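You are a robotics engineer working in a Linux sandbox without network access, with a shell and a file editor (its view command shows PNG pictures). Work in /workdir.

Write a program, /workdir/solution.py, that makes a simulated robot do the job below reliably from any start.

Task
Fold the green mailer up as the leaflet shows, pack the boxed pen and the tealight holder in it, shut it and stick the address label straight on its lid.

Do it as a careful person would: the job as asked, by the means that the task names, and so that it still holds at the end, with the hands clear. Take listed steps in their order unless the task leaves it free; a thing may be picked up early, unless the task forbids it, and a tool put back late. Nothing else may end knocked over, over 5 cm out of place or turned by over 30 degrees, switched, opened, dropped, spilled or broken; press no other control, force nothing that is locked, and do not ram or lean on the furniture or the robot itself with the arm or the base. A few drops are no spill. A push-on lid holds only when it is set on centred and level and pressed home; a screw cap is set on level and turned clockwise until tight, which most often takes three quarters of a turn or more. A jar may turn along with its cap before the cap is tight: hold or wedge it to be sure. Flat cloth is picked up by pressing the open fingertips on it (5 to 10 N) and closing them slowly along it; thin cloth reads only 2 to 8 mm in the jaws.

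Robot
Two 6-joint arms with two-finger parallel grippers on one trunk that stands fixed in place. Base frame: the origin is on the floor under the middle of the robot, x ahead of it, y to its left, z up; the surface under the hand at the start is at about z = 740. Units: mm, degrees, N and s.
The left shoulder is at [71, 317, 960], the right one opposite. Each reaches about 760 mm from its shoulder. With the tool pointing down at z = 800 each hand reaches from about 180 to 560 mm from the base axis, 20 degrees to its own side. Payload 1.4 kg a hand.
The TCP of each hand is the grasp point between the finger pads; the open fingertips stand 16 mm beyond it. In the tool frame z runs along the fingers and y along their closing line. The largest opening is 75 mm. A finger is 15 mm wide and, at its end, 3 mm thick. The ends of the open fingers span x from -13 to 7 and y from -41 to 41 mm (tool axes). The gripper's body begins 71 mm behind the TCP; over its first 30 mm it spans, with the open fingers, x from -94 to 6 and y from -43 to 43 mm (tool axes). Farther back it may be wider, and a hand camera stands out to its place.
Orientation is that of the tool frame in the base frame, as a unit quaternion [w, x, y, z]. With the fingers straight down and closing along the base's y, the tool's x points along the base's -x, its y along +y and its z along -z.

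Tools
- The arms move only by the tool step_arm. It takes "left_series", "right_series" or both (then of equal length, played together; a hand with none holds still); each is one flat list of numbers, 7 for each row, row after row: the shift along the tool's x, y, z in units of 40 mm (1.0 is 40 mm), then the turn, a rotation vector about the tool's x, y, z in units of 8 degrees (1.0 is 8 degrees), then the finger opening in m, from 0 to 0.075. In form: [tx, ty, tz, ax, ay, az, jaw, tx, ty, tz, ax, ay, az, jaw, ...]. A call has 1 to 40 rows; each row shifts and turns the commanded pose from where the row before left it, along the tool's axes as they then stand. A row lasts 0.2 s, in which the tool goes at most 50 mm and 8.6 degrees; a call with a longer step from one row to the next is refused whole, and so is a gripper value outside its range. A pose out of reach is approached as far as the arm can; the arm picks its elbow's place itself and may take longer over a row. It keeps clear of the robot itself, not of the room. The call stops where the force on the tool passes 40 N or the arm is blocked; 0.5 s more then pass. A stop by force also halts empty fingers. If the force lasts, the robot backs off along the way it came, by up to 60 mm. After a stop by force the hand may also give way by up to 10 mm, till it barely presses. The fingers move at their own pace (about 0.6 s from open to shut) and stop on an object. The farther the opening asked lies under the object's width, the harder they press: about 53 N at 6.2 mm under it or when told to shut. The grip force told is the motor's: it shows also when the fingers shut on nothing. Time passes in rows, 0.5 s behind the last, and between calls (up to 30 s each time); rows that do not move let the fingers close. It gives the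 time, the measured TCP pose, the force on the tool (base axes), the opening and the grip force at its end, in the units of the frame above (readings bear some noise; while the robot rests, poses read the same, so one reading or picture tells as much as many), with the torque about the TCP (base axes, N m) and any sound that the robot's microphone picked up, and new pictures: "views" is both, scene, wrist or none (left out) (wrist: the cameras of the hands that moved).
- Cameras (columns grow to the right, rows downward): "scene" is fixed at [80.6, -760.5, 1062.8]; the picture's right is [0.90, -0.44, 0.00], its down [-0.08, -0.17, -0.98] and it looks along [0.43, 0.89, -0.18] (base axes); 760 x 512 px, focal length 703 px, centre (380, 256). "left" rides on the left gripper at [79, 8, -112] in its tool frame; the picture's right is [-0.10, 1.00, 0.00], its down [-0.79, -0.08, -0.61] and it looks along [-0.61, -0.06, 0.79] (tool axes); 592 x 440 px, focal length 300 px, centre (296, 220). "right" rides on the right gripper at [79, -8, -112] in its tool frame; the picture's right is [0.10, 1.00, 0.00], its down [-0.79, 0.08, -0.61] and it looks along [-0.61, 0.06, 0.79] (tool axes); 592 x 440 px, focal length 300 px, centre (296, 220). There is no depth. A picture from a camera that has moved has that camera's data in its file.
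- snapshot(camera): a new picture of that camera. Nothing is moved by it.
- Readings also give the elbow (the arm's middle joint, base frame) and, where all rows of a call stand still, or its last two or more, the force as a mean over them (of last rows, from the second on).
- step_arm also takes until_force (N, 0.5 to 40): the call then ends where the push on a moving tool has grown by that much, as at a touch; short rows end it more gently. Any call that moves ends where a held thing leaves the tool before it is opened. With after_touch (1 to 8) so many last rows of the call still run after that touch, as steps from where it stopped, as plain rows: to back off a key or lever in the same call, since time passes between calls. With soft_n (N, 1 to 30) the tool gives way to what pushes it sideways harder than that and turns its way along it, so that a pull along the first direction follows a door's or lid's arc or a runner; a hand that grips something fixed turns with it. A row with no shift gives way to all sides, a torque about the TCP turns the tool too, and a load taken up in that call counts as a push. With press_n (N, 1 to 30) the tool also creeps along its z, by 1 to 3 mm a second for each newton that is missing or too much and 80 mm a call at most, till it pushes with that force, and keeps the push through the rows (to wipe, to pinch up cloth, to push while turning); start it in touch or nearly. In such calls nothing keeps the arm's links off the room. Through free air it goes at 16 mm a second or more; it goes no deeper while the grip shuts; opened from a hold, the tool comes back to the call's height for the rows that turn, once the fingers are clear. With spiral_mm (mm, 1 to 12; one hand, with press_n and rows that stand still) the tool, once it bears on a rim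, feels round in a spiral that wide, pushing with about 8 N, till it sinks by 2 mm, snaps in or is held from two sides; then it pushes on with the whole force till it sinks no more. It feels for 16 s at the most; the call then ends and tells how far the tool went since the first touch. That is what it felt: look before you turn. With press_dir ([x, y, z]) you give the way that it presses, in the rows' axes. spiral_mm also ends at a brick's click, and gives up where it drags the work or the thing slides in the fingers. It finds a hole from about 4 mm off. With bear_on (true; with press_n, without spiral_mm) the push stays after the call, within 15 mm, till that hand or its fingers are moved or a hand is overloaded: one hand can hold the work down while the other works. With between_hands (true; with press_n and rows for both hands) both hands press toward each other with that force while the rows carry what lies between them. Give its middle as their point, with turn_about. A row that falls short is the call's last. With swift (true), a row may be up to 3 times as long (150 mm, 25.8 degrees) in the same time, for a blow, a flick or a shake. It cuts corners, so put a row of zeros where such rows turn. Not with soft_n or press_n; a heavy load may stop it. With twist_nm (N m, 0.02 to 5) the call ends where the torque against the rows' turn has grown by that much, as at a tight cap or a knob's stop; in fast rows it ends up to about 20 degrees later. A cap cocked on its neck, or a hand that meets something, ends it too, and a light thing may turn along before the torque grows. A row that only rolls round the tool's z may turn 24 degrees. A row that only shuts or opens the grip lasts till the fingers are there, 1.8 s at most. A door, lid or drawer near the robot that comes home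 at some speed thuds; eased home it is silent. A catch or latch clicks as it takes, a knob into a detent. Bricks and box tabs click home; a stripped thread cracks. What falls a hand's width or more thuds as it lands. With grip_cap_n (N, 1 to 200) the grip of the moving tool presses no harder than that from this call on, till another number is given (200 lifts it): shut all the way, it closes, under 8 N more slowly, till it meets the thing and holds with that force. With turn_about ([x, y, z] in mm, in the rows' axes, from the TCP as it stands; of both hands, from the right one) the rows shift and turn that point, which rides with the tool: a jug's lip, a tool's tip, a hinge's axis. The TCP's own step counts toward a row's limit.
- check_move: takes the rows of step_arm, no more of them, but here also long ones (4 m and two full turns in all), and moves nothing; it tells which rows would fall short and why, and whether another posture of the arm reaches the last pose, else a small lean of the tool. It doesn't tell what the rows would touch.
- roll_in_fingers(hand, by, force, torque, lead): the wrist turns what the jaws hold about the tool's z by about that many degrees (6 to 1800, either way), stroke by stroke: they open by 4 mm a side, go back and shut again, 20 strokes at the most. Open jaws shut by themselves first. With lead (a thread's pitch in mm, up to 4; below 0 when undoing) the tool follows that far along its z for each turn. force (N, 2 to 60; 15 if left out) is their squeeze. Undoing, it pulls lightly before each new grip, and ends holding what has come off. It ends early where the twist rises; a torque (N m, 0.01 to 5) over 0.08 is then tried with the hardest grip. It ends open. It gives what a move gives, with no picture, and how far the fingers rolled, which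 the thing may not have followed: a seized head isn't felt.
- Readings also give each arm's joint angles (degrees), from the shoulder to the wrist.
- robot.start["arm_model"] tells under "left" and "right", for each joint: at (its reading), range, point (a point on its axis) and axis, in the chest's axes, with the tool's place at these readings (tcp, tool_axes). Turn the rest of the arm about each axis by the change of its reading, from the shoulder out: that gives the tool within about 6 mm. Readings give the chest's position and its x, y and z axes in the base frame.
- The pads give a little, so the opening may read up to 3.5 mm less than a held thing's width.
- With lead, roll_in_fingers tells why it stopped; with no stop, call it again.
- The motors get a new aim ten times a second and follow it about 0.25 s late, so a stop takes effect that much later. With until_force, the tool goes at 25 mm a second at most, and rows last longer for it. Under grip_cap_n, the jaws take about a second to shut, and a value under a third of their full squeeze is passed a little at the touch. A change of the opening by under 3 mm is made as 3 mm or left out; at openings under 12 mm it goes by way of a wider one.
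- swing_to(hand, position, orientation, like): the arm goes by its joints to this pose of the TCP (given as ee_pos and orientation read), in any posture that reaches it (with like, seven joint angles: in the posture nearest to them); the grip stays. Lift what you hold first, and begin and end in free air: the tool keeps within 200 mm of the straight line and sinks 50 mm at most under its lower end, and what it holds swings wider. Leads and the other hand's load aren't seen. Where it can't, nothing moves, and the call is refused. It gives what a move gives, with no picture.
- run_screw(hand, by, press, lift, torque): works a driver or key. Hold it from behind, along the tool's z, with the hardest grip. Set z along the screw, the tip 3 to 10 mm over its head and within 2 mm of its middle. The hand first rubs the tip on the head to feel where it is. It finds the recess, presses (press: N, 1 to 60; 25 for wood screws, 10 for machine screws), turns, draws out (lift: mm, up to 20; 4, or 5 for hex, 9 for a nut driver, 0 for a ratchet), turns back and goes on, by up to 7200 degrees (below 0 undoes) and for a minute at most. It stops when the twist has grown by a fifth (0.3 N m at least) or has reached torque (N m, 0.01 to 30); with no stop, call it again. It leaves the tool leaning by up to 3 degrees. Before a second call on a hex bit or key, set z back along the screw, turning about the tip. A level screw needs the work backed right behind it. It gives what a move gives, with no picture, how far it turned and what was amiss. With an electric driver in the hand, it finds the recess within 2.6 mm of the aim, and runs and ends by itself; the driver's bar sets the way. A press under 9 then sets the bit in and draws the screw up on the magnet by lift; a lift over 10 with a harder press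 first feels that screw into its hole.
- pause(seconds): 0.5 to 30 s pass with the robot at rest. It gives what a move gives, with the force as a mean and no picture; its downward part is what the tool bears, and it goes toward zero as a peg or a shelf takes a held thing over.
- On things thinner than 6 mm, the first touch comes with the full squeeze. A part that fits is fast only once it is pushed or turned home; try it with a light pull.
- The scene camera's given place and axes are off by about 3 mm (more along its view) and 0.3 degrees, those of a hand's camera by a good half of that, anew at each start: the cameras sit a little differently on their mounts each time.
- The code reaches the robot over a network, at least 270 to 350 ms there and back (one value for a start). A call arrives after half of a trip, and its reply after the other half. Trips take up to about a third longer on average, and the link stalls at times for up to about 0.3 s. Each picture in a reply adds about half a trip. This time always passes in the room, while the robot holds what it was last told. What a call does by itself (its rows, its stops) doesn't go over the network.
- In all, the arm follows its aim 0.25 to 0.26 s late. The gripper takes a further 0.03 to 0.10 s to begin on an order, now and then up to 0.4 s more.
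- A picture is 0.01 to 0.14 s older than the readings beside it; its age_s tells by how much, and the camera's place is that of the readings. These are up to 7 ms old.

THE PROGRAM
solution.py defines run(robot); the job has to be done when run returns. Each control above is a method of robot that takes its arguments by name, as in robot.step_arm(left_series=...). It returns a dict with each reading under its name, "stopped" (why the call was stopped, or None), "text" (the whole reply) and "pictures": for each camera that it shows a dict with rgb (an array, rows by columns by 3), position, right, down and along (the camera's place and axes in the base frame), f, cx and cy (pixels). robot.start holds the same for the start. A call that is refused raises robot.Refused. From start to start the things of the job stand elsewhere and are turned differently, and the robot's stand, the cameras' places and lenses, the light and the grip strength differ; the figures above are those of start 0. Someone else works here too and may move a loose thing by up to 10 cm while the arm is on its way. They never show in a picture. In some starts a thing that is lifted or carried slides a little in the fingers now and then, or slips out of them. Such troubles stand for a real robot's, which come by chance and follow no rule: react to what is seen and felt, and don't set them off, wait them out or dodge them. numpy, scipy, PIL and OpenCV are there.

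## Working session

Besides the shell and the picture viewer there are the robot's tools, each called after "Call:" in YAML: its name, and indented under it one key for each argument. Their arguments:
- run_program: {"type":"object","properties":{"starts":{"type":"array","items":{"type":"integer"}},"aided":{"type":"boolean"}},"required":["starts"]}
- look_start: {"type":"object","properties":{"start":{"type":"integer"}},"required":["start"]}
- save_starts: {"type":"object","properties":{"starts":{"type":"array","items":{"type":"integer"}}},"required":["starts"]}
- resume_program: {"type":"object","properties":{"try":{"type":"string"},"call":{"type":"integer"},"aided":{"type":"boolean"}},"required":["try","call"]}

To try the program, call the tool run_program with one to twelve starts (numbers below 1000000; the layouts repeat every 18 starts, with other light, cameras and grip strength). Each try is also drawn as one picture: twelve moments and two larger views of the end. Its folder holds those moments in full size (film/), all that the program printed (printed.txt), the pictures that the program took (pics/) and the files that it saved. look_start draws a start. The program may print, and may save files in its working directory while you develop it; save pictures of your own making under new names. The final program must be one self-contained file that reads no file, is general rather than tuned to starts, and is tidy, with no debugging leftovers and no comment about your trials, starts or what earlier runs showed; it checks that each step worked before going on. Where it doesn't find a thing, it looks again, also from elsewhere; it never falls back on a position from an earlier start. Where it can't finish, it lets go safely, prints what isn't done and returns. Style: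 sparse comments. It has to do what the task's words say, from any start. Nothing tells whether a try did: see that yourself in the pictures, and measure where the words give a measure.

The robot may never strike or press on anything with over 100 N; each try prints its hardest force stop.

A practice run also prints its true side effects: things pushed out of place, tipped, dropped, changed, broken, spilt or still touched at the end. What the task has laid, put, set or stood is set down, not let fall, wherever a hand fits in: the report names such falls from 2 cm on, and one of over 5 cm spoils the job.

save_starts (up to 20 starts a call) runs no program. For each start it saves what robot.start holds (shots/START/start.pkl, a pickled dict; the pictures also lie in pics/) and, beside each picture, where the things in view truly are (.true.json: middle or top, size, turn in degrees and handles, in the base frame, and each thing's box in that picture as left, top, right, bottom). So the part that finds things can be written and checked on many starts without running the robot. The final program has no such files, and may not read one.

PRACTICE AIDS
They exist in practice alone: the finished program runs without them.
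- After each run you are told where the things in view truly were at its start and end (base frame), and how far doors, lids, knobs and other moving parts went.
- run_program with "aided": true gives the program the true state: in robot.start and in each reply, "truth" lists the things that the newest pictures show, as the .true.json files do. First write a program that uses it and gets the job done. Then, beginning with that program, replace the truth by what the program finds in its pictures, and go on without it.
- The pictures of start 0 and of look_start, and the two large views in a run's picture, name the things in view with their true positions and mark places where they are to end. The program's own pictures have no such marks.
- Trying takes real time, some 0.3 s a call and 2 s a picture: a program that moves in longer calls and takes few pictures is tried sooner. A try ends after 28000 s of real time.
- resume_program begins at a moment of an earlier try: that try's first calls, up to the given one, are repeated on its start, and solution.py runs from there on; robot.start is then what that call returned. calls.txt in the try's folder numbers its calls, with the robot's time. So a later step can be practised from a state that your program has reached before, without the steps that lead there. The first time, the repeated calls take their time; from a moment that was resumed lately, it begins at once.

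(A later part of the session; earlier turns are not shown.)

```bash
cd /workdir; wc -l src/*.py exp/*.py; cat src/00_head.py src/10_kin.py src/20_card.py
```

```text
  101 src/00_head.py
  113 src/10_kin.py
   97 src/20_card.py
  271 src/30_sight.py
  224 src/40_rig.py
   38 src/50_job.py
   40 exp/base.py
   42 exp/collect.py
   78 exp/dev.py
   26 exp/e1.py
   58 exp/e2.py
 1088 total
"""Folds the green mailer, packs the pen and the tealight holder, shuts it and labels it."""
import cv2
import numpy as np
from scipy.optimize import least_squares
from scipy.sparse.csgraph import dijkstra
from scipy.spatial.distance import cdist
from scipy.spatial.transform import Rotation

DESK = 740.0
UP = np.array([0.0, 0.0, 1.0])


class Failed(Exception):
    pass


def vec(*a):
    return np.array(a, float)


def unit(v):
    return v / np.linalg.norm(v)


def wrap(a):
    return (a + 180.0) % 360.0 - 180.0


def cosd(a):
    return np.cos(np.radians(a))


def sind(a):
    return np.sin(np.radians(a))


def atan2d(y, x):
    return np.degrees(np.arctan2(y, x))


def rx(a):
    c, s = cosd(a), sind(a)
    return np.array([[1, 0, 0], [0, c, -s], [0, s, c]])


def ry(a):
    c, s = cosd(a), sind(a)
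    return np.array([[c, 0, s], [0, 1, 0], [-s, 0, c]])


def rz(a):
    c, s = cosd(a), sind(a)
    return np.array([[c, -s, 0], [s, c, 0], [0, 0, 1]])


def rot(v):
    return cv2.Rodrigues(np.radians(np.asarray(v, float)))[0]


def rotvec(R):
    w = vec(R[2, 1] - R[1, 2], R[0, 2] - R[2, 0], R[1, 0] - R[0, 1]) / 2
    s, c = np.linalg.norm(w), (np.trace(R) - 1) / 2
    if c < -0.9:
        return np.degrees(Rotation.from_matrix(R).as_rotvec())
    return w * atan2d(s, c) / max(s, 1e-12)


def pose(p=(0, 0, 0), R=np.eye(3)):
    T = np.eye(4)
    T[:3, :3], T[:3, 3] = R, p
    return T


def inv(T):
    return pose(-T[:3, :3].T @ T[:3, 3], T[:3, :3].T)


def apply(T, P):
    return np.asarray(P, float) @ T[:3, :3].T + T[:3, 3]


def shifted(T, d):
    return pose(T[:3, 3] + d, T[:3, :3])


def blend(A, B, s):
    turn = rot(s * rotvec(A[:3, :3].T @ B[:3, :3]))
    return pose(A[:3, 3] + s * (B[:3, 3] - A[:3, 3]), A[:3, :3] @ turn)


def apart(A, B):
    return np.linalg.norm(A[:3, 3] - B[:3, 3]), np.linalg.norm(rotvec(A[:3, :3].T @ B[:3, :3]))


def turn_about(point, turn):
    R = rot(turn)
    return pose(point - R @ np.asarray(point, float), R)


def grid(*axes):
    return np.stack(np.meshgrid(*axes, indexing='ij'), -1).reshape(-1, len(axes)).astype(float)
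# ---------------------------------------------------------------- arm geometry

DOWN = np.diag([-1.0, 1.0, -1.0])
SIDE = {'left': 1, 'right': -1}
SHOULDER_Z = 960.0
UPPER, FORE, FORE_BEND = 264.0, np.hypot(245.0, 60.0), atan2d(60.0, 245.0)
WRIST_TO_TCP = vec(44.0, 0.0, 166.3)
LIMITS = np.array([[-140, 140], [-88, 118], [14, 175], [-88, 88], [-88, 88], [-118, 118]], float)


def arm_base(side):
    return vec(60.0, 300.0 * SIDE[side], SHOULDER_Z)


def chain(side, q):
    """Tool pose, and a point and the axis of each joint."""
    R0 = rz(q[0])
    p0 = arm_base(side)
    p1 = p0 + R0 @ vec(20, 0, 0)
    p2 = p1 + R0 @ ry(q[1]) @ vec(0, 0, UPPER)
    p3 = p2 + R0 @ ry(q[1] + q[2] - 90) @ vec(245, 0, 60)
    R3 = R0 @ ry(q[1] + q[2] + q[3] - 180)
    p4 = p3 + R3 @ vec(0, 0, -74)
    R4 = R3 @ rx(q[4])
    R = R4 @ rz(q[5]) @ DOWN
    axes = np.array([UP, R0[:, 1], R0[:, 1], R0[:, 1], R3[:, 0], R4[:, 2]])
    return pose(p4 + R @ WRIST_TO_TCP, R), np.array([p0, p1, p2, p3, p4, p4]), axes


def solve_arm(side, T):
    """Joint angles for a tool pose, and the least margin (degrees or half millimetres) to any limit."""
    w = T[:3, 3] - T[:3, :3] @ WRIST_TO_TCP - arm_base(side)
    yaw = atan2d(w[1], w[0])
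    M = rz(-yaw) @ T[:3, :3] @ DOWN
    pitch, roll, spin = atan2d(M[0, 2], M[2, 2]), -np.degrees(np.arcsin(np.clip(M[1, 2], -1, 1))), atan2d(M[1, 0], M[1, 1])
    r, h = np.hypot(w[0], w[1]) - 20 + 74 * sind(pitch), w[2] + 74 * cosd(pitch)
    d = np.hypot(r, h)
    bend = np.degrees(np.arccos(np.clip((d * d - UPPER ** 2 - FORE ** 2) / (2 * UPPER * FORE), -1, 1)))
    shoulder = atan2d(r, h) - atan2d(FORE * sind(bend), UPPER + FORE * cosd(bend))
    elbow = bend + FORE_BEND
    q = vec(yaw, shoulder, elbow, pitch + 180 - shoulder - elbow, roll, spin)
    slack = np.minimum(q - LIMITS[:, 0], LIMITS[:, 1] - q)
    slack[2] = min(LIMITS[2, 1] - elbow, (UPPER + FORE - d) / 2)
    return q, slack.min()


# Errors of the readings: joint offsets, give under gravity, tool offset, base offset.
ERROR_SPREAD = vec(2, 2, 2, 3, 2, 2, .001, .1, .15, .5, .6, .1, 4, 4, 4, .5, .5, .5, 9, 9, 6, .7, .7, .7)


def true_pose(side, q, error):
    T, points, axes = chain(side, q)
    masses = ((1, (points[1] + points[2]) / 2, 1.3), (2, (points[2] + points[3]) / 2, 1.0),
              (3, (points[3] + points[4]) / 2, 0.45), (4, points[4], 0.4), (5, apply(T, (-40, 0, -90)), 0.7))
    torque = np.zeros(6)
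    for last, centre, mass in masses:
        lever = centre - points[:last + 1]
        torque[:last + 1] += (axes[:last + 1, 1] * lever[:, 0] - axes[:last + 1, 0] * lever[:, 1]) * mass * 0.00981
    base = pose(arm_base(side))
    mount = base @ pose(error[18:21], rot(error[21:24])) @ inv(base)
    return mount @ chain(side, q + error[:6] + error[6:12] * torque)[0] @ pose(error[12:15], rot(error[15:18]))


def joints_for(side, T, error):
    """The joint readings at which the tool is truly at T, and their margin."""
    aim = T
    for _ in range(3):
        aim = aim @ inv(true_pose(side, solve_arm(side, aim)[0], error)) @ T
    return solve_arm(side, aim)


def read_pose(reply, side):
    w, x, y, z = reply[side + '_orientation']
    return pose(reply[side + '_ee_pos'], Rotation.from_quat([x, y, z, w]).as_matrix())


# ---------------------------------------------------------------- shape of a hand

TIP = vec(0.0, 0.0, 16.5)
# Cuts through a finger: z, its two ends in x, its thickness.
FINGER = np.array([[16, -6, 6, 3], [0, -19, 6, 5], [-13, -31, 6, 7.5], [-35, -55, 6, 17], [-52, -88, 6, 23],
                   [-68, -94, 6, 23]], float)


def finger_points(jaw, sign):
    points = []
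    for z in np.arange(16, -70, -7.0):
        back, front, thick = (np.interp(-z, -FINGER[:, 0], FINGER[:, k]) for k in (1, 2, 3))
        for x in np.linspace(back, front, 2 + int((front - back) / 14)):
            points += [(x, sign * jaw / 2, z), (x, sign * (jaw / 2 + thick), z)]
    return np.array(points)


def rod(a, b, radius):
    return np.c_[np.linspace(a, b, 2 + int(np.linalg.norm(np.subtract(a, b)) / radius * 1.5)),
                 np.full(2 + int(np.linalg.norm(np.subtract(a, b)) / radius * 1.5), radius)]


def hand_parts(jaw):
    """Fingers, body, wrist, boom and camera as rows of balls (x, y, z, radius) in the tool frame."""
    fingers = [finger_points(jaw, sign) for sign in (1, -1)]
    body = grid(np.linspace(-84, -4, 6), np.linspace(-38, 38, 6), [-81, -92])
    return [np.c_[f, np.zeros(len(f))] for f in fingers] + [
        np.c_[body, np.full(len(body), 11.0)], rod((-44, 0, -115), (-44, 0, -175), 34),
        rod((-10, 0, -112), (80, 0, -118), 13), rod((86, -8, -122), (86, 8, -122), 19)]


def arm_parts(side, q, T, jaw):
    """The same in the base frame, and the links."""
    plain, points, _ = chain(side, q)
    wrist, bend = apply(T @ inv(plain), points[[4, 3]])
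    parts = [np.c_[apply(T, p[:, :3]), p[:, 3]] for p in hand_parts(jaw)]
    return parts + [rod(wrist, bend, 42), rod(bend, points[2], 42), rod(points[2], points[1], 48)]
# ---------------------------------------------------------------- the blank
# Mailer frame: u to the right, v to the lid, z up from the desk, origin in the middle of the base.

CARD = 2.6
OUT = {'right': 1, 'left': -1}
OTHER = {'right': 'left', 'left': 'right'}
HALF_U, HALF_V, HEIGHT = 98.3, 59.0, 69.0
EAR_U, WING_U, LID = 94.8, 87.0, 114.5


class Panel:
    """A convex piece of card; the outline's last side is the crease to its parent."""

    def __init__(self, name, parent, outline, cut):
        self.name, self.parent = name, parent
        self.corners = np.c_[np.array(outline, float), np.full(len(outline), CARD / 2)]
        self.middle = self.corners.mean(0)
        sides = np.roll(self.corners, -1, 0) - self.corners
        normals = np.cross(sides, UP) / np.linalg.norm(sides, axis=1)[:, None]
        self.normals = normals * np.sign(((self.corners - self.middle) * normals).sum(1))[:, None]
        self.offsets = (self.normals * self.corners).sum(1)
        self.pivot, self.axis = self.corners[0], np.cross(UP, self.normals[-1])
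        rim = []
        for k, side in enumerate(sides):
            length = np.linalg.norm(side)
            count = max(1, int(length / 5))
            rim += [np.r_[self.corners[k] + side * t, self.normals[k], cut[k] == 'c']
                    for t in (np.arange(count) + 0.5) / count if length > 8 and cut[k] != '-']
        self.rim = np.array(rim)

    def outside(self, P):
        return (P @ self.normals.T - self.offsets).max(-1)


def make_panels():
    def both(half):
        return half + [(-u, v) for u, v in half[::-1]]

    # Sides are c: cut, f: fold, -: of no use to the eye.
    panels = [Panel('base', None, both([(HALF_U, -HALF_V), (HALF_U, HALF_V)]), 'ffff'),
              Panel('front', 'base', both([(EAR_U, -HALF_V), (EAR_U, -128.3), (12, -128.3)]), 'fc-cff'),
              Panel('back', 'base', both([(EAR_U, HALF_V), (EAR_U, 128)]), 'ffff'),
              Panel('lid', 'back', both([(WING_U, 128), (WING_U, 242.5)]), 'ffff'),
              Panel('tuck', 'lid', both([(82, 242.5), (82, 286), (79.4, 296), (72, 303.2), (62, 305.8)]), 'cccccccccf')]
    ear = [(EAR_U, 64), (149.7, 64), (149.7, 111), (124.6, 124.7), (EAR_U, 126)]
    wing = [(WING_U, 130), (92, 131), (110, 138), (131, 157), (146.5, 180), (146.5, 216), (WING_U, 236.7)]
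    for side, s in OUT.items():
        def strip(near, near_v, far, far_v):
            return [(s * near, -near_v), (s * far, -far_v), (s * far, far_v), (s * near, near_v)]

        panels += [Panel(side + ' front ear', 'front', [(s * u, -v) for u, v in ear], 'ccccf'),
                   Panel(side + ' back ear', 'back', [(s * u, v) for u, v in ear], 'ccccf'),
                   Panel(side + ' outer', 'base', strip(HALF_U, 60.6, 167.4, 60.6), 'cfcf'),
                   Panel(side + ' top', side + ' outer', strip(167.4, 56.6, 174, 56.6), '-f-f'),
                   Panel(side + ' inner', side + ' top', strip(174, 56.4, 241.3, 53.4), 'cccf'),
                   Panel(side + ' wing', 'lid', [(s * u, v) for u, v in wing], '-cccccf')]
    return panels


PANELS = make_panels()
INDEX = {p.name: k for k, p in enumerate(PANELS)}
FOLDS = [p.name for p in PANELS[1:]]
CARRIES = np.eye(len(PANELS))
for _k, _panel in enumerate(PANELS[1:], 1):
    CARRIES[_k] += CARRIES[INDEX[_panel.parent]]


def mailer_frame(place):
    return pose((place[0], place[1], DESK), rz(place[2]))


def panel_frames(M, angles):
    frames = [M]
    for panel, angle in zip(PANELS[1:], angles):
        frames.append(frames[INDEX[panel.parent]] @ turn_about(panel.pivot, panel.axis * angle))
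    return frames


def card_distance(frames, balls):
    """Distance of each ball from each panel."""
    rows = []
    for panel, T in zip(PANELS, frames):
        P = apply(inv(T), balls[:, :3])
        rows.append(np.hypot(np.maximum(panel.outside(P), 0), P[:, 2] - CARD / 2) - CARD / 2 - balls[:, 3])
    return np.array(rows)


def card_hit(frames, eye, P):
    """For rays from the eye through the points P: how far along (1 is at P) they first meet card."""
    first = np.full(len(P), np.inf)
    for panel, T in zip(PANELS, frames):
        e, Q = apply(inv(T), eye), apply(inv(T), P)
        face = CARD if e[2] > CARD / 2 else 0.0
        t = (face - e[2]) / np.where(np.abs(Q[:, 2] - e[2]) < 1e-6, 1e-6, Q[:, 2] - e[2])
        hit = (t > 0) & (panel.outside(e + (Q - e) * t[:, None]) < 0)
        first[hit] = np.minimum(first[hit], t[hit])
    return first
```

```bash
cd /workdir; cat src/30_sight.py
```

```text
# ---------------------------------------------------------------- pictures


class View:
    """A picture with the pose T of its camera."""

    def __init__(self, name, picture):
        self.name, self.f = name, picture['f']
        self.centre = vec(picture['cx'], picture['cy']) - 0.5
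        axes = np.c_[picture['right'], picture['down'], picture['along']]
        self.given = self.T = pose(picture['position'], Rotation.from_matrix(axes).as_matrix())
        self.rgb = cv2.GaussianBlur(picture['rgb'].astype(np.float32), (0, 0), 0.7)
        r, g, b = cv2.split(self.rgb)
        self.excess = g - r
        self.green, self.yellow = (g - r) / (g + r + 20), (g - b) / (g + b + 20)
        self.clear = np.ones(g.shape, np.float32)

    def pixel(self, P, T=None):
        Q = apply(inv(self.T if T is None else T), P)
        return np.where(Q[..., 2:] > 15, Q[..., :2] / np.maximum(Q[..., 2:], 1) * self.f + self.centre, -1e4)

    def ray(self, px):
        px = (np.asarray(px, float) - self.centre) / self.f
        return np.concatenate([px, np.ones(px.shape[:-1] + (1,))], -1) @ self.T[:3, :3].T

    def onto(self, px, z):
        ray, eye = self.ray(px), self.T[:3, 3]
        return eye + ray * (z - eye[2]) / np.minimum(ray[..., 2:], -1e-3)

    def hide(self, parts):
        """Marks where the robot is in the way."""
        for part in parts:
            Q = apply(inv(self.T), part[:, :3])
            ahead = Q[:, 2] > part[:, 3] + 12
            if ahead.sum() < 2:
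                continue
            ring = np.array([(cosd(a), sind(a)) for a in range(0, 360, 45)])
            spread = (part[ahead, 3] + 2.5)[:, None, None] * ring
            px = (Q[ahead, None, :2] + spread) / Q[ahead, None, 2:] * self.f + self.centre
            cv2.fillConvexPoly(self.clear, cv2.convexHull(np.int32(np.clip(px.reshape(-1, 2), -5000, 5000))), 0.0)


def sample(image, px, blank=0.0):
    flat = np.float32(px).reshape(-1, 2)
    rows = np.zeros((-(-len(flat) // 1024) * 1024 or 1024, 2), np.float32)
    rows[:len(flat)] = flat
    out = cv2.remap(image, rows.reshape(-1, 1024, 2), None, cv2.INTER_LINEAR, borderValue=(blank,) * 3)
    return out.reshape((-1,) + image.shape[2:])[:len(flat)].reshape(np.shape(px)[:-1] + image.shape[2:])


def across(view, P, along, T=None):
    """Where edge points show, and the picture's unit normal to the edge there."""
    px = view.pixel(P, T)
    t = view.pixel(P + along, T) - px
    return px, np.c_[t[:, 1], -t[:, 0]] / np.maximum(np.linalg.norm(t, axis=1), 1e-9)[:, None]


def nearest_peak(response, offsets, valid):
    """In each row, the place of the strong valid peak that lies nearest to the middle."""
    left, mid, right = response[:, :-2], response[:, 1:-1], response[:, 2:]
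    peak = valid[:, 1:-1] & (mid >= left) & (mid > right)
    peak &= mid > 0.5 * np.where(peak, mid, 0).max(1, keepdims=True)
    k = np.where(peak, np.abs(offsets[1:-1]), np.inf).argmin(1)
    rows = np.arange(len(k))
    a, b, c = left[rows, k], mid[rows, k], right[rows, k]
    shift = np.clip(0.5 * (a - c) / np.minimum(a - 2 * b + c, -1e-6), -1, 1)
    return offsets[1:-1][k] + shift * (offsets[1] - offsets[0]), peak.any(1)


FINGER_OUTLINE = np.array([(-29.1, 0.8, -12.6), (-19.1, 0.1, -0.7), (-6.9, 0, 12.4), (-4.2, -0.1, 14.1),
                           (4.9, 0.2, 15.1), (6.2, 2.4, 14.2), (5.9, 7.5, -12.2), (6.3, 22.2, -48.1)])


def camera_mount(view, mount, jaw):
    """The camera's pose in the tool frame, from the outline of the open fingers."""
    P, along = [], []
    for sign in (1, -1):
        line = (FINGER_OUTLINE + vec(0, jaw / 2, 0)) * vec(1, sign, 1)
        for a, b in zip(line[:-1], line[1:]):
            count = int(max(3, np.linalg.norm(b - a) / 2.5))
            P += [a + (b - a) * t for t in (np.arange(count) + 0.5) / count]
            along += [unit(b - a) * sign] * count
    P, along, light, x = np.array(P), np.array(along), view.rgb.mean(-1), np.zeros(6)

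    def placed(x):
        return mount @ pose(x[:3], rot(x[3:]))

    for reach in (10, 4, 2, 2):
        px, n = across(view, P, along, placed(x))
        t = np.arange(-reach - 1.5, reach + 1.6, 0.5)
        profile = sample(light, px[:, None] + t[:, None] * n[:, None])
        rise = profile[:, 4:] - profile[:, :-4]
        shift, ok = nearest_peak(rise, t[2:-2], rise > 12)
        seen = px + shift[:, None] * n
        x = least_squares(lambda x: np.r_[2 * ((view.pixel(P, placed(x)) - seen) * n).sum(1)[ok], x[:3] / 1.5,
                                          x[3:] / 0.2], x, loss='soft_l1').x
    return placed(x), np.mean(ok & (np.abs(shift) < 0.6))


# ---------------------------------------------------------------- tracking the mailer

RIM = np.vstack([np.c_[p.rim, np.full(len(p.rim), k)] for k, p in enumerate(PANELS)])
RIM_PANEL = RIM[:, 7].astype(int)
ERRORS = {'left': slice(0, 24), 'right': slice(24, 48), 'scene': slice(48, 54)}
PLACE, ANGLES = slice(54, 57), slice(57, 73)


class Outline:
    """The edges of the card that a view should show: steps from green to anything else, and cut edges on green."""

    def __init__(self, view, frames):
        F, eye = np.array(frames)[RIM_PANEL], view.T[:3, 3]
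        P = np.einsum('nij,nj->ni', F[:, :3, :3], RIM[:, :3]) + F[:, :3, 3]
        out, face = np.einsum('nij,nj->ni', F[:, :3, :3], RIM[:, 3:6]), F[:, :3, 2]
        face = face * np.sign(((eye - P) * face).sum(1))[:, None]
        keep = sample(view.clear, view.pixel(P)) > 0.99
        P, out, face, cut, panel = P[keep], out[keep], face[keep], RIM[keep, 6] > 0, RIM_PANEL[keep]
        edge, along = P + face * CARD / 2, np.cross(out, face)
        px, n = across(view, edge, along)
        n *= np.sign(((view.pixel(edge + out) - px) * n).sum(1))[:, None]
        width = ((view.pixel(edge - face * CARD) - px) * n).sum(1)
        far = np.linalg.norm(edge - eye, axis=1)
        seen = (1 - card_hit(frames, eye, edge)) * far < 2

        def green_at(offset):
            return np.isfinite(card_hit(frames, eye, eye + view.ray(px + offset[:, None] * n)))

        inner, outer = green_at(np.full(len(px), -3.0)), green_at(np.maximum(width, 0) + 3)
        step = seen & inner & ~outer & ~green_at(np.full(len(px), 1.5))
        line = seen & inner & outer & cut & (width > 1.0)
        keep = step | line
        self.P, self.n, self.line = np.where(line[:, None], P, edge)[keep], n[keep], line[keep]
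        self.width, self.panel, self.scale = width[keep], panel[keep], view.f / far[keep]
        self.view, self.frames, self.px = view, frames, view.pixel(self.P)

    def slopes(self):
        """How far the edges move in the picture with the camera's pose, the mailer's place and the folds."""
        T, rad = self.view.T, np.pi / 180
        Q = apply(inv(T), self.P)
        g = np.c_[self.n, -(self.n * Q[:, :2]).sum(1) / Q[:, 2]] * self.view.f / Q[:, 2:]
        w = g @ T[:3, :3].T
        columns = [-g, np.cross(g, Q) * rad, w[:, :2], np.cross(self.P - self.frames[0][:3, 3], w)[:, 2:] * rad]
        for k in range(1, len(PANELS)):
            F = self.frames[k]
            turn = np.cross(self.P - apply(F, PANELS[k].pivot), w) @ (F[:3, :3] @ PANELS[k].axis)
            columns.append((turn * CARRIES[self.panel, k] * rad)[:, None])
        return np.hstack(columns)

    def measure(self, reach):
        """How many pixels from its place each edge is seen, and whether it is seen."""
        view, most = self.view, np.ceil(np.max(reach, initial=2))
        t = np.arange(-most - 4.5, most + 4.6, 0.5)
        px = self.px[:, None] + t[:, None] * self.n[:, None]
        green, excess, clear = (sample(image, px) for image in (view.green, view.excess, view.clear))

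        def at(profile, steps):
            return profile[:, 8 + steps:len(t) - 8 + steps]

        near = (np.abs(t[8:-8]) <= np.reshape(reach, (-1, 1))) & (at(clear, -6) > 0.99) & (at(clear, 6) > 0.99)
        fall = at(excess, -2) - at(excess, 2)
        step = nearest_peak(fall, t[8:-8], near & (at(green, -6) > 0.08) & (at(green, 5) < 0.04) & (fall > 5))
        wide = (self.width > 4)[:, None]
        rims = np.where(wide, np.minimum(at(excess, -8), at(excess, 8)), np.minimum(at(excess, -6), at(excess, 6)))
        dip = rims - (at(excess, -1) + at(excess, 1)) / 2
        line = nearest_peak(dip, t[8:-8], near & (rims > 9) & (dip > 0.45 * rims))
        return np.where(self.line, line[0], step[0]), np.where(self.line, line[1], step[1])


class Tracker:
    """Kalman filter over the errors of both arms and of the scene camera, the mailer's place and its folds."""

    def __init__(self):
        self.x = np.zeros(73)
        self.P = np.diag(np.r_[ERROR_SPREAD, ERROR_SPREAD, 3, 3, 6, 0.3, 0.3, 0.3, 100, 100, 30, np.full(16, 0.3)] ** 2)
        self.mount = {}

    @property
    def place(self):
        return self.x[PLACE]

    @property
    def M(self):
        return mailer_frame(self.place)

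    def error(self, side):
        return self.x[ERRORS[side]]

    def angle(self, name):
        return self.x[ANGLES][FOLDS.index(name)]

    def doubt(self, name):
        return np.sqrt(np.diag(self.P)[ANGLES][FOLDS.index(name)])

    def frames(self):
        return panel_frames(self.M, self.x[ANGLES])

    def expect(self, name, angle, doubt):
        k = ANGLES.start + FOLDS.index(name)
        self.P[k, :] = self.P[:, k] = 0
        self.x[k], self.P[k, k] = angle, doubt ** 2

    def loosen(self, shift, turn):
        self.P[PLACE, PLACE] += np.diag(vec(shift, shift, turn) ** 2)

    def camera(self, view, x=None):
        e = (self.x if x is None else x)[ERRORS[view.name]]
        if view.name == 'scene':
            return view.given @ pose(e[:3], rot(e[3:]))
        return true_pose(view.name, view.joints, e) @ self.mount[view.name]

    def fit(self, view, reaches=(30, 18, 10, 6, 3, 2, 2)):
        """Takes in a picture if enough of the card's edges are found in it; gives the share found of each panel."""
        start = self.camera(view)
        H = np.zeros((25, 73))
        H[6:, 54:] = np.eye(19)
        for k in range(73)[ERRORS[view.name]]:
            D = inv(start) @ self.camera(view, self.x + 0.01 * np.eye(73)[k])
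            H[:6, k] = np.r_[D[:3, 3], rotvec(D[:3, :3])] / 0.01
        wobble = 0.2 if view.name == 'scene' else 1.0
        S = H @ self.P @ H.T + np.diag(np.r_[np.full(3, 0.5 * wobble), np.full(3, 0.12 * wobble), np.full(19, 0.02)] ** 2)
        prior, y = np.linalg.inv(S), np.zeros(25)
        for most in reaches:
            view.T = start @ pose(y[:3], rot(y[3:6]))
            edges = Outline(view, panel_frames(mailer_frame(self.place + y[6:9]), self.x[ANGLES] + y[9:]))
            J = edges.slopes()
            miss, found = edges.measure(np.clip(3 * np.sqrt((J @ S * J).sum(1)), 2, most))
            step, noise = np.zeros(25), 0.5 + edges.scale * np.where(edges.line, 1.5, 1.0)
            for _ in range(4):
                weight = found / (1 + ((miss - J @ step) / (0.3 + most / 3)) ** 2) / noise ** 2
                A = prior + (J.T * weight) @ J
                step = np.linalg.solve(A, J.T @ (weight * miss) - prior @ y)
            y += step
        view.T = start @ pose(y[:3], rot(y[3:6]))
        view.edges, view.good = edges, found & (np.abs(miss - J @ step) < 0.8 + 0.6 * edges.scale)
        view.share, view.surprise = view.good.sum() / (len(found) + 10), y @ prior @ y
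        if view.share < 0.4:
            view.T = start
            return False
        gain = self.P @ H.T @ prior
        self.x += gain @ y
        self.P -= gain @ (S - np.linalg.inv(A)) @ gain.T
        self.P = (self.P + self.P.T) / 2
        return True

    def search(self, views, shift, turn):
        """Looks for the mailer, folded as it is believed to be, far round its last place."""
        frames = panel_frames(np.eye(4), self.x[ANGLES])
        F = np.array(frames)[RIM_PANEL]
        inner, outer = (np.einsum('nij,nj->ni', F[:, :3, :3], RIM[:, :3] + d * RIM[:, 3:6]) + F[:, :3, 3] for d in (-9, 12))
        place, tests = self.place.copy(), []
        for view in views:
            view.T = self.camera(view)
            card, wood = (view.green > 0.08) & (view.yellow > 0.03), (view.green < -0.05) & (view.yellow > 0.09)
            free = np.isinf(card_hit(frames, apply(inv(self.M), view.T[:3, 3]), outer))
            tests.append((view, cv2.GaussianBlur((np.float32(card) - 0.7 * wood) * view.clear, (0, 0), 1.5),
                          np.vstack([inner[::5], outer[free][::3]]),
                          np.r_[np.ones(len(inner[::5])), -np.ones(len(outer[free][::3]))]))
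        for reach, step, swing, notch in ((shift, 12, turn, 5), (12, 3, 6, 1.5)):
            offsets = np.c_[grid(*[np.arange(-reach, reach + 1, step)] * 2)]
            offsets, best = np.c_[offsets, np.zeros(len(offsets))], (-np.inf, place)
            for yaw in np.arange(-swing, swing + 0.1, notch):
                M = mailer_frame(place + vec(0, 0, yaw))
                score = sum(sample(image, view.pixel(apply(M, P) + offsets[:, None])) @ sign
                            for view, image, P, sign in tests)
                if score.max() > best[0]:
                    best = score.max(), place + offsets[score.argmax()] + vec(0, 0, yaw)
            place = best[1]
        self.P[PLACE, :] = self.P[:, PLACE] = 0
        self.x[PLACE] = place
        self.loosen(10, 3)
        return best[0]
```

```bash
cd /workdir; cat src/40_rig.py src/50_job.py
```

```text
# ---------------------------------------------------------------- moving the arms

LAG = vec(0.15, 0.34, 0.25, 0.22, 0.2, 0.2)
STIFFNESS = vec(80, 80, 80, 30, 25, 25)
PLINTH = vec(-90, -520, 780), vec(172, 520, 872)


def tip_at(point, R, tip=TIP):
    return pose(np.asarray(point, float) - R @ tip, R)


class Arm:
    def __init__(self, side, reply):
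        self.side, self.jaw = side, 75.0
        self.reset(reply)

    def reset(self, reply):
        self.command = read_pose(reply, self.side)
        self.joints = solve_arm(self.side, self.command)[0]
        self.lean, self.trim, self.push, self.rests = np.zeros(6), np.zeros(6), np.zeros(3), 1

    def rested(self, reply):
        """Where the free hand comes to rest tells what pose the robot is really aiming at."""
        self.rests += 1
        expected = chain(self.side, self.joints + self.trim)[0]
        nearer = blend(expected, read_pose(reply, self.side), max(0.12, 1 / self.rests))
        self.command = nearer @ inv(expected) @ self.command

    def row(self, joints, jaw, push):
        """Rows that take the joints there, allowing for their friction and for a push on something."""
        self.lean = np.clip(self.lean + (joints - self.joints) / 0.15, -1, 1)
        self.trim *= np.exp(-np.abs(joints - self.joints) / 10)
        self.joints, self.jaw, self.push = joints, jaw, push
        T, points, axes = chain(self.side, joints)
        torque = np.cross(axes, apply(T, TIP) - points) @ push / 1000
        goal = chain(self.side, joints + self.lean * LAG + self.trim + np.degrees(torque / STIFFNESS))[0]
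        step, self.command = inv(self.command) @ goal, goal
        return list(step[:3, 3] / 40) + list(rotvec(step[:3, :3]) / 8) + [np.clip(jaw, 0, 75) / 1000]


class Rig:
    """The robot, moved by true poses."""

    def __init__(self, robot):
        self.robot, self.reply = robot, robot.start
        self.arms = {side: Arm(side, self.reply) for side in SIDE}
        self.track = Tracker()
        self.blocks = [(pose((PLINTH[0] + PLINTH[1]) / 2), (PLINTH[1] - PLINTH[0]) / 2)]

    def read_joints(self, side):
        return solve_arm(side, read_pose(self.reply, side))[0]

    def tool(self, side):
        return true_pose(side, self.read_joints(side), self.track.error(side))

    def aim(self, side):
        return true_pose(side, self.arms[side].joints, self.track.error(side))

    def gap(self, side):
        return self.reply[side + '_finger_gap']

    def parts(self, side):
        return arm_parts(side, self.read_joints(side), self.tool(side), self.gap(side))

    def views(self):
        views = [View(name, picture) for name, picture in self.reply.get('pictures', {}).items()]
        for view in views:
            if view.name != 'scene':
                view.joints = self.read_joints(view.name)
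                self.track.mount.setdefault(view.name, inv(read_pose(self.reply, view.name)) @ view.given)
            view.T = self.track.camera(view)
            for side in SIDE:
                view.hide(self.parts(side)[:3] if side == view.name else self.parts(side))
        return views

    def play(self, steps, **options):
        """Plays lists of (joints, jaw, push), one for each arm that moves; tells whether all of it ran."""
        count, views = max(len(s) for s in steps.values()), options.pop('views', None)
        steps = {side: s + s[-1:] * (count - len(s)) for side, s in steps.items()}
        for first in range(0, count, 40):
            series = {side + '_series': [float(n) for step in s[first:first + 40] for n in self.arms[side].row(*step)]
                      for side, s in steps.items()}
            if views and first + 40 >= count:
                series['views'] = views
            self.reply = self.robot.step_arm(**series, **options)
            if self.reply['stopped'] or 'short' in self.reply['text']:
                for side in steps:
                    self.arms[side].reset(self.reply)
                return False
        return True

    def line(self, side, poses, jaw=None, push=None, speed=12.0, turn=5.0, tip=TIP):
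        """Steps along straight lines through true poses, each with its jaw opening and its push."""
        arm, error, offset = self.arms[side], self.track.error(side), pose(tip)
        jaws = np.broadcast_to(arm.jaw if jaw is None else jaw, len(poses))
        pushes = np.broadcast_to(arm.push if push is None else push, (len(poses), 3))
        last, steps = (self.aim(side) @ offset, arm.jaw, arm.push), []
        for goal in zip([T @ offset for T in poses], jaws, pushes):
            distance, angle = apart(last[0], goal[0])
            count = int(np.ceil(max(distance / speed, angle / turn, abs(goal[1] - last[1]) / 15,
                                    np.linalg.norm(goal[2] - last[2]) / 5, 1)))
            for s in np.arange(1, count + 1) / count:
                joints, margin = joints_for(side, blend(last[0], goal[0], s) @ inv(offset), error)
                if margin < 0.5:
                    raise Failed(f'the {side} arm does not reach there')
                steps.append((joints, last[1] + s * (goal[1] - last[1]), last[2] + s * (goal[2] - last[2])))
            last = goal
        return steps

    def move(self, side, poses, jaw=None, push=None, speed=12.0, turn=5.0, tip=TIP, **options):
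        return self.play({side: self.line(side, poses, jaw, push, speed, turn, tip)}, **options)

    def settle(self, side, within=1.0):
        """Takes up what friction has left between the aim and the free hand."""
        arm = self.arms[side]
        for _ in range(3):
            if np.linalg.norm(apply(self.tool(side), TIP) - apply(self.aim(side), TIP)) < within:
                return
            arm.trim += np.clip(arm.joints - self.read_joints(side), -1.5, 1.5) * 0.8
            self.play({side: [(arm.joints, arm.jaw, arm.push)]})

    def room(self, side, joints, jaw, frames, others):
        """The least distance of an arm in this posture from everything known."""
        balls = np.vstack(arm_parts(side, joints, true_pose(side, joints, self.track.error(side)), jaw)[:-1])
        P, radius = balls[:, :3], balls[:, 3]
        least = min((P[:, 2] - radius).min() - DESK, card_distance(frames, balls).min(),
                    (cdist(P, others[:, :3]) - radius[:, None] - others[:, 3]).min() - 8)
        for T, half in self.blocks:
            beyond = np.maximum(np.abs(apply(inv(T), P)) - half, 0)
            least = min(least, (np.linalg.norm(beyond, axis=1) - radius).min())
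        return least

    def route(self, side, goal, jaw):
        """Postures that take an arm to the goal through free air."""
        error, frames, others = self.track.error(side), self.track.frames(), np.vstack(self.parts(OTHER[side]))
        first, (last, margin) = self.arms[side].joints, joints_for(side, goal, error)
        if margin < 0.5:
            raise Failed(f'the {side} arm does not reach there')
        ends = [self.room(side, q, w, frames, others) for q, w in ((first, self.arms[side].jaw), (last, jaw))]
        spots = [apply(chain(side, q)[0], TIP) for q in (first, last)]

        def spare(a, b):
            distance, angle = apart(chain(side, a)[0], chain(side, b)[0])
            least = 0.0
            for q in np.linspace(a, b, 3 + int(max(distance / 22, angle / 9)))[1:-1]:
                here = apply(chain(side, q)[0], TIP)
                need = min(15.0, *(room - 2 + 0.1 * np.linalg.norm(here - spot) for room, spot in zip(ends, spots)))
                least = min(least, self.room(side, q, jaw, frames, others) - need)
                if least < -25:
                    break
            return least

        def retreats(T):
            away = arm_base(side) - T[:3, 3]
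            poses = [shifted(T, UP * 60), T @ pose((0, 0, -70)), shifted(T, UP * 130), T @ pose((0, 0, -140)),
                     shifted(T, vec(0, SIDE[side] * 90, 90)), shifted(T, unit(away) * 90 + UP * 70)]
            return [q for q, margin in (joints_for(side, P, error) for P in poses) if margin > 1]

        nodes = [first, last, solve_arm(side, PARK[side])[0]] + retreats(self.aim(side)) + retreats(goal)
        weights, known = vec(6, 5, 4, 2, 2, 1), {}
        cost = np.array([[20 + np.linalg.norm((a - b) * weights) for b in nodes] for a in nodes])
        while True:
            before, path = dijkstra(cost, indices=0, return_predecessors=True)[1], [1]
            while path[0] != 0:
                path.insert(0, before[path[0]])
            fresh = [leg for leg in zip(path[:-1], path[1:]) if leg not in known]
            if not fresh:
                return [nodes[k] for k in path]
            for i, k in fresh:
                known[i, k] = known[k, i] = spare(nodes[i], nodes[k])
                cost[i, k] = cost[k, i] = cost[i, k] + (known[i, k] < 0) * (3000 - 500 * known[i, k])

    def way(self, side, goal, jaw=None, pace=1.0):
        jaw = self.arms[side].jaw if jaw is None else jaw
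        postures, steps = self.route(side, goal, jaw), []
        for a, b in zip(postures[:-1], postures[1:]):
            poses = [chain(side, q)[0] for q in np.linspace(a, b, 9)]
            distance, angle = 8 * np.max([apart(A, B) for A, B in zip(poses[:-1], poses[1:])], axis=0)
            count = int(np.ceil(max(distance / 40, angle / 7, 0.01) / pace))
            steps += [(q, jaw, np.zeros(3)) for q in np.linspace(a, b, count + 1)[1:]]
        return steps

    def travel(self, side, goal, jaw=None, pace=1.0, **options):
        steps = self.way(side, goal, jaw, pace)
        if not self.play({side: steps + steps[-1:]}, **options):
            raise Failed(f'the {side} arm was stopped on its way')
        self.arms[side].rested(self.reply)

    def park(self, *sides):
        for side in sides:
            self.travel(side, PARK[side])


PARK = {side: pose((300, 340 * SIDE[side], 950), rz(-20 * SIDE[side]) @ ry(-10) @ DOWN) for side in SIDE}


class Hand:
    """A hand led in the mailer's frame as the right one would be; the left one does the mirror image."""

    def __init__(self, rig, side, M=None):
        self.rig, self.side, self.M = rig, side, rig.track.M if M is None else M
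        self.flip, self.tip = vec(OUT[side], 1, 1), TIP

    def finger(self, x, y):
        self.tip = TIP + vec(x, y * OUT[self.side], 0)
        return self

    def at(self, point, camera, out=0.0, back=0.0):
        """The tip at a point; the camera sticks out toward an angle, and the tool leans outward and back."""
        R = self.flip[:, None] * (rot((-back, out, 0)) @ rz(camera)) * vec(1, -OUT[self.side], -1)
        return self.M @ tip_at(self.flip * point, R, self.tip)

    def force(self, push):
        return None if push is None else (self.flip * np.asarray(push, float)) @ self.M[:3, :3].T

    def travel(self, T, jaw=None, **options):
        self.rig.travel(self.side, T, jaw, **options)

    def steps(self, poses, jaw=None, push=None, speed=12.0, turn=5.0):
        return self.rig.line(self.side, poses, jaw, self.force(push), speed, turn, self.tip)

    def move(self, poses, jaw=None, push=None, speed=12.0, turn=5.0, **options):
        if not self.rig.play({self.side: self.steps(poses, jaw, push, speed, turn)}, **options):
            raise Failed(f'the {self.side} arm was stopped')
# ---------------------------------------------------------------- finding the way round

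SURVEY = ((0, 0, 0), (-25, 20, -85), (-20, -25, 85), (10, 25, 50), (-40, 0, 0), (5, -30, -50), (-30, 0, 60), (-30, 0, -60))


def look(rig, *cameras):
    """Takes pictures and brings the mailer's place and folds up to date."""
    views = []
    for camera in cameras:
        rig.reply = {**rig.reply, **rig.robot.snapshot(camera=camera)}
        views += rig.views()
    return [view for view in views if rig.track.fit(view)]


def find_blank(rig):
    """Finds the flat blank, and learns from it where hands and cameras truly are."""
    track, views = rig.track, rig.views()
    track.x[PLACE] = 390, 0, -80
    track.search([view for view in views if view.name == 'scene'], 240, 100)
    for view in views:
        track.fit(view)
    rig.park('right', 'left')
    for side in SIDE:
        taken, others = 0, np.vstack(rig.parts(OTHER[side]))
        for pitch, roll, spin in SURVEY:
            spot = apply(track.M, (-30 * SIDE[side], 20, 0))
            way = spot - arm_base(side)
            R = rz(atan2d(way[1], way[0])) @ ry(pitch) @ rx(roll) @ rz(spin) @ DOWN
            T = tip_at(spot - 115 * R[:, 2], R)
            joints, margin = joints_for(side, T, track.error(side))
            if taken == 6 or margin < 4 or rig.room(side, joints, 75, track.frames(), others) < 30:
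                continue
            rig.travel(side, T, views='wrist')
            view = rig.views()[0]
            if not taken:
                track.mount[side], _ = camera_mount(view, track.mount[side], rig.gap(side))
            taken += track.fit(view)
        rig.park(side)
```

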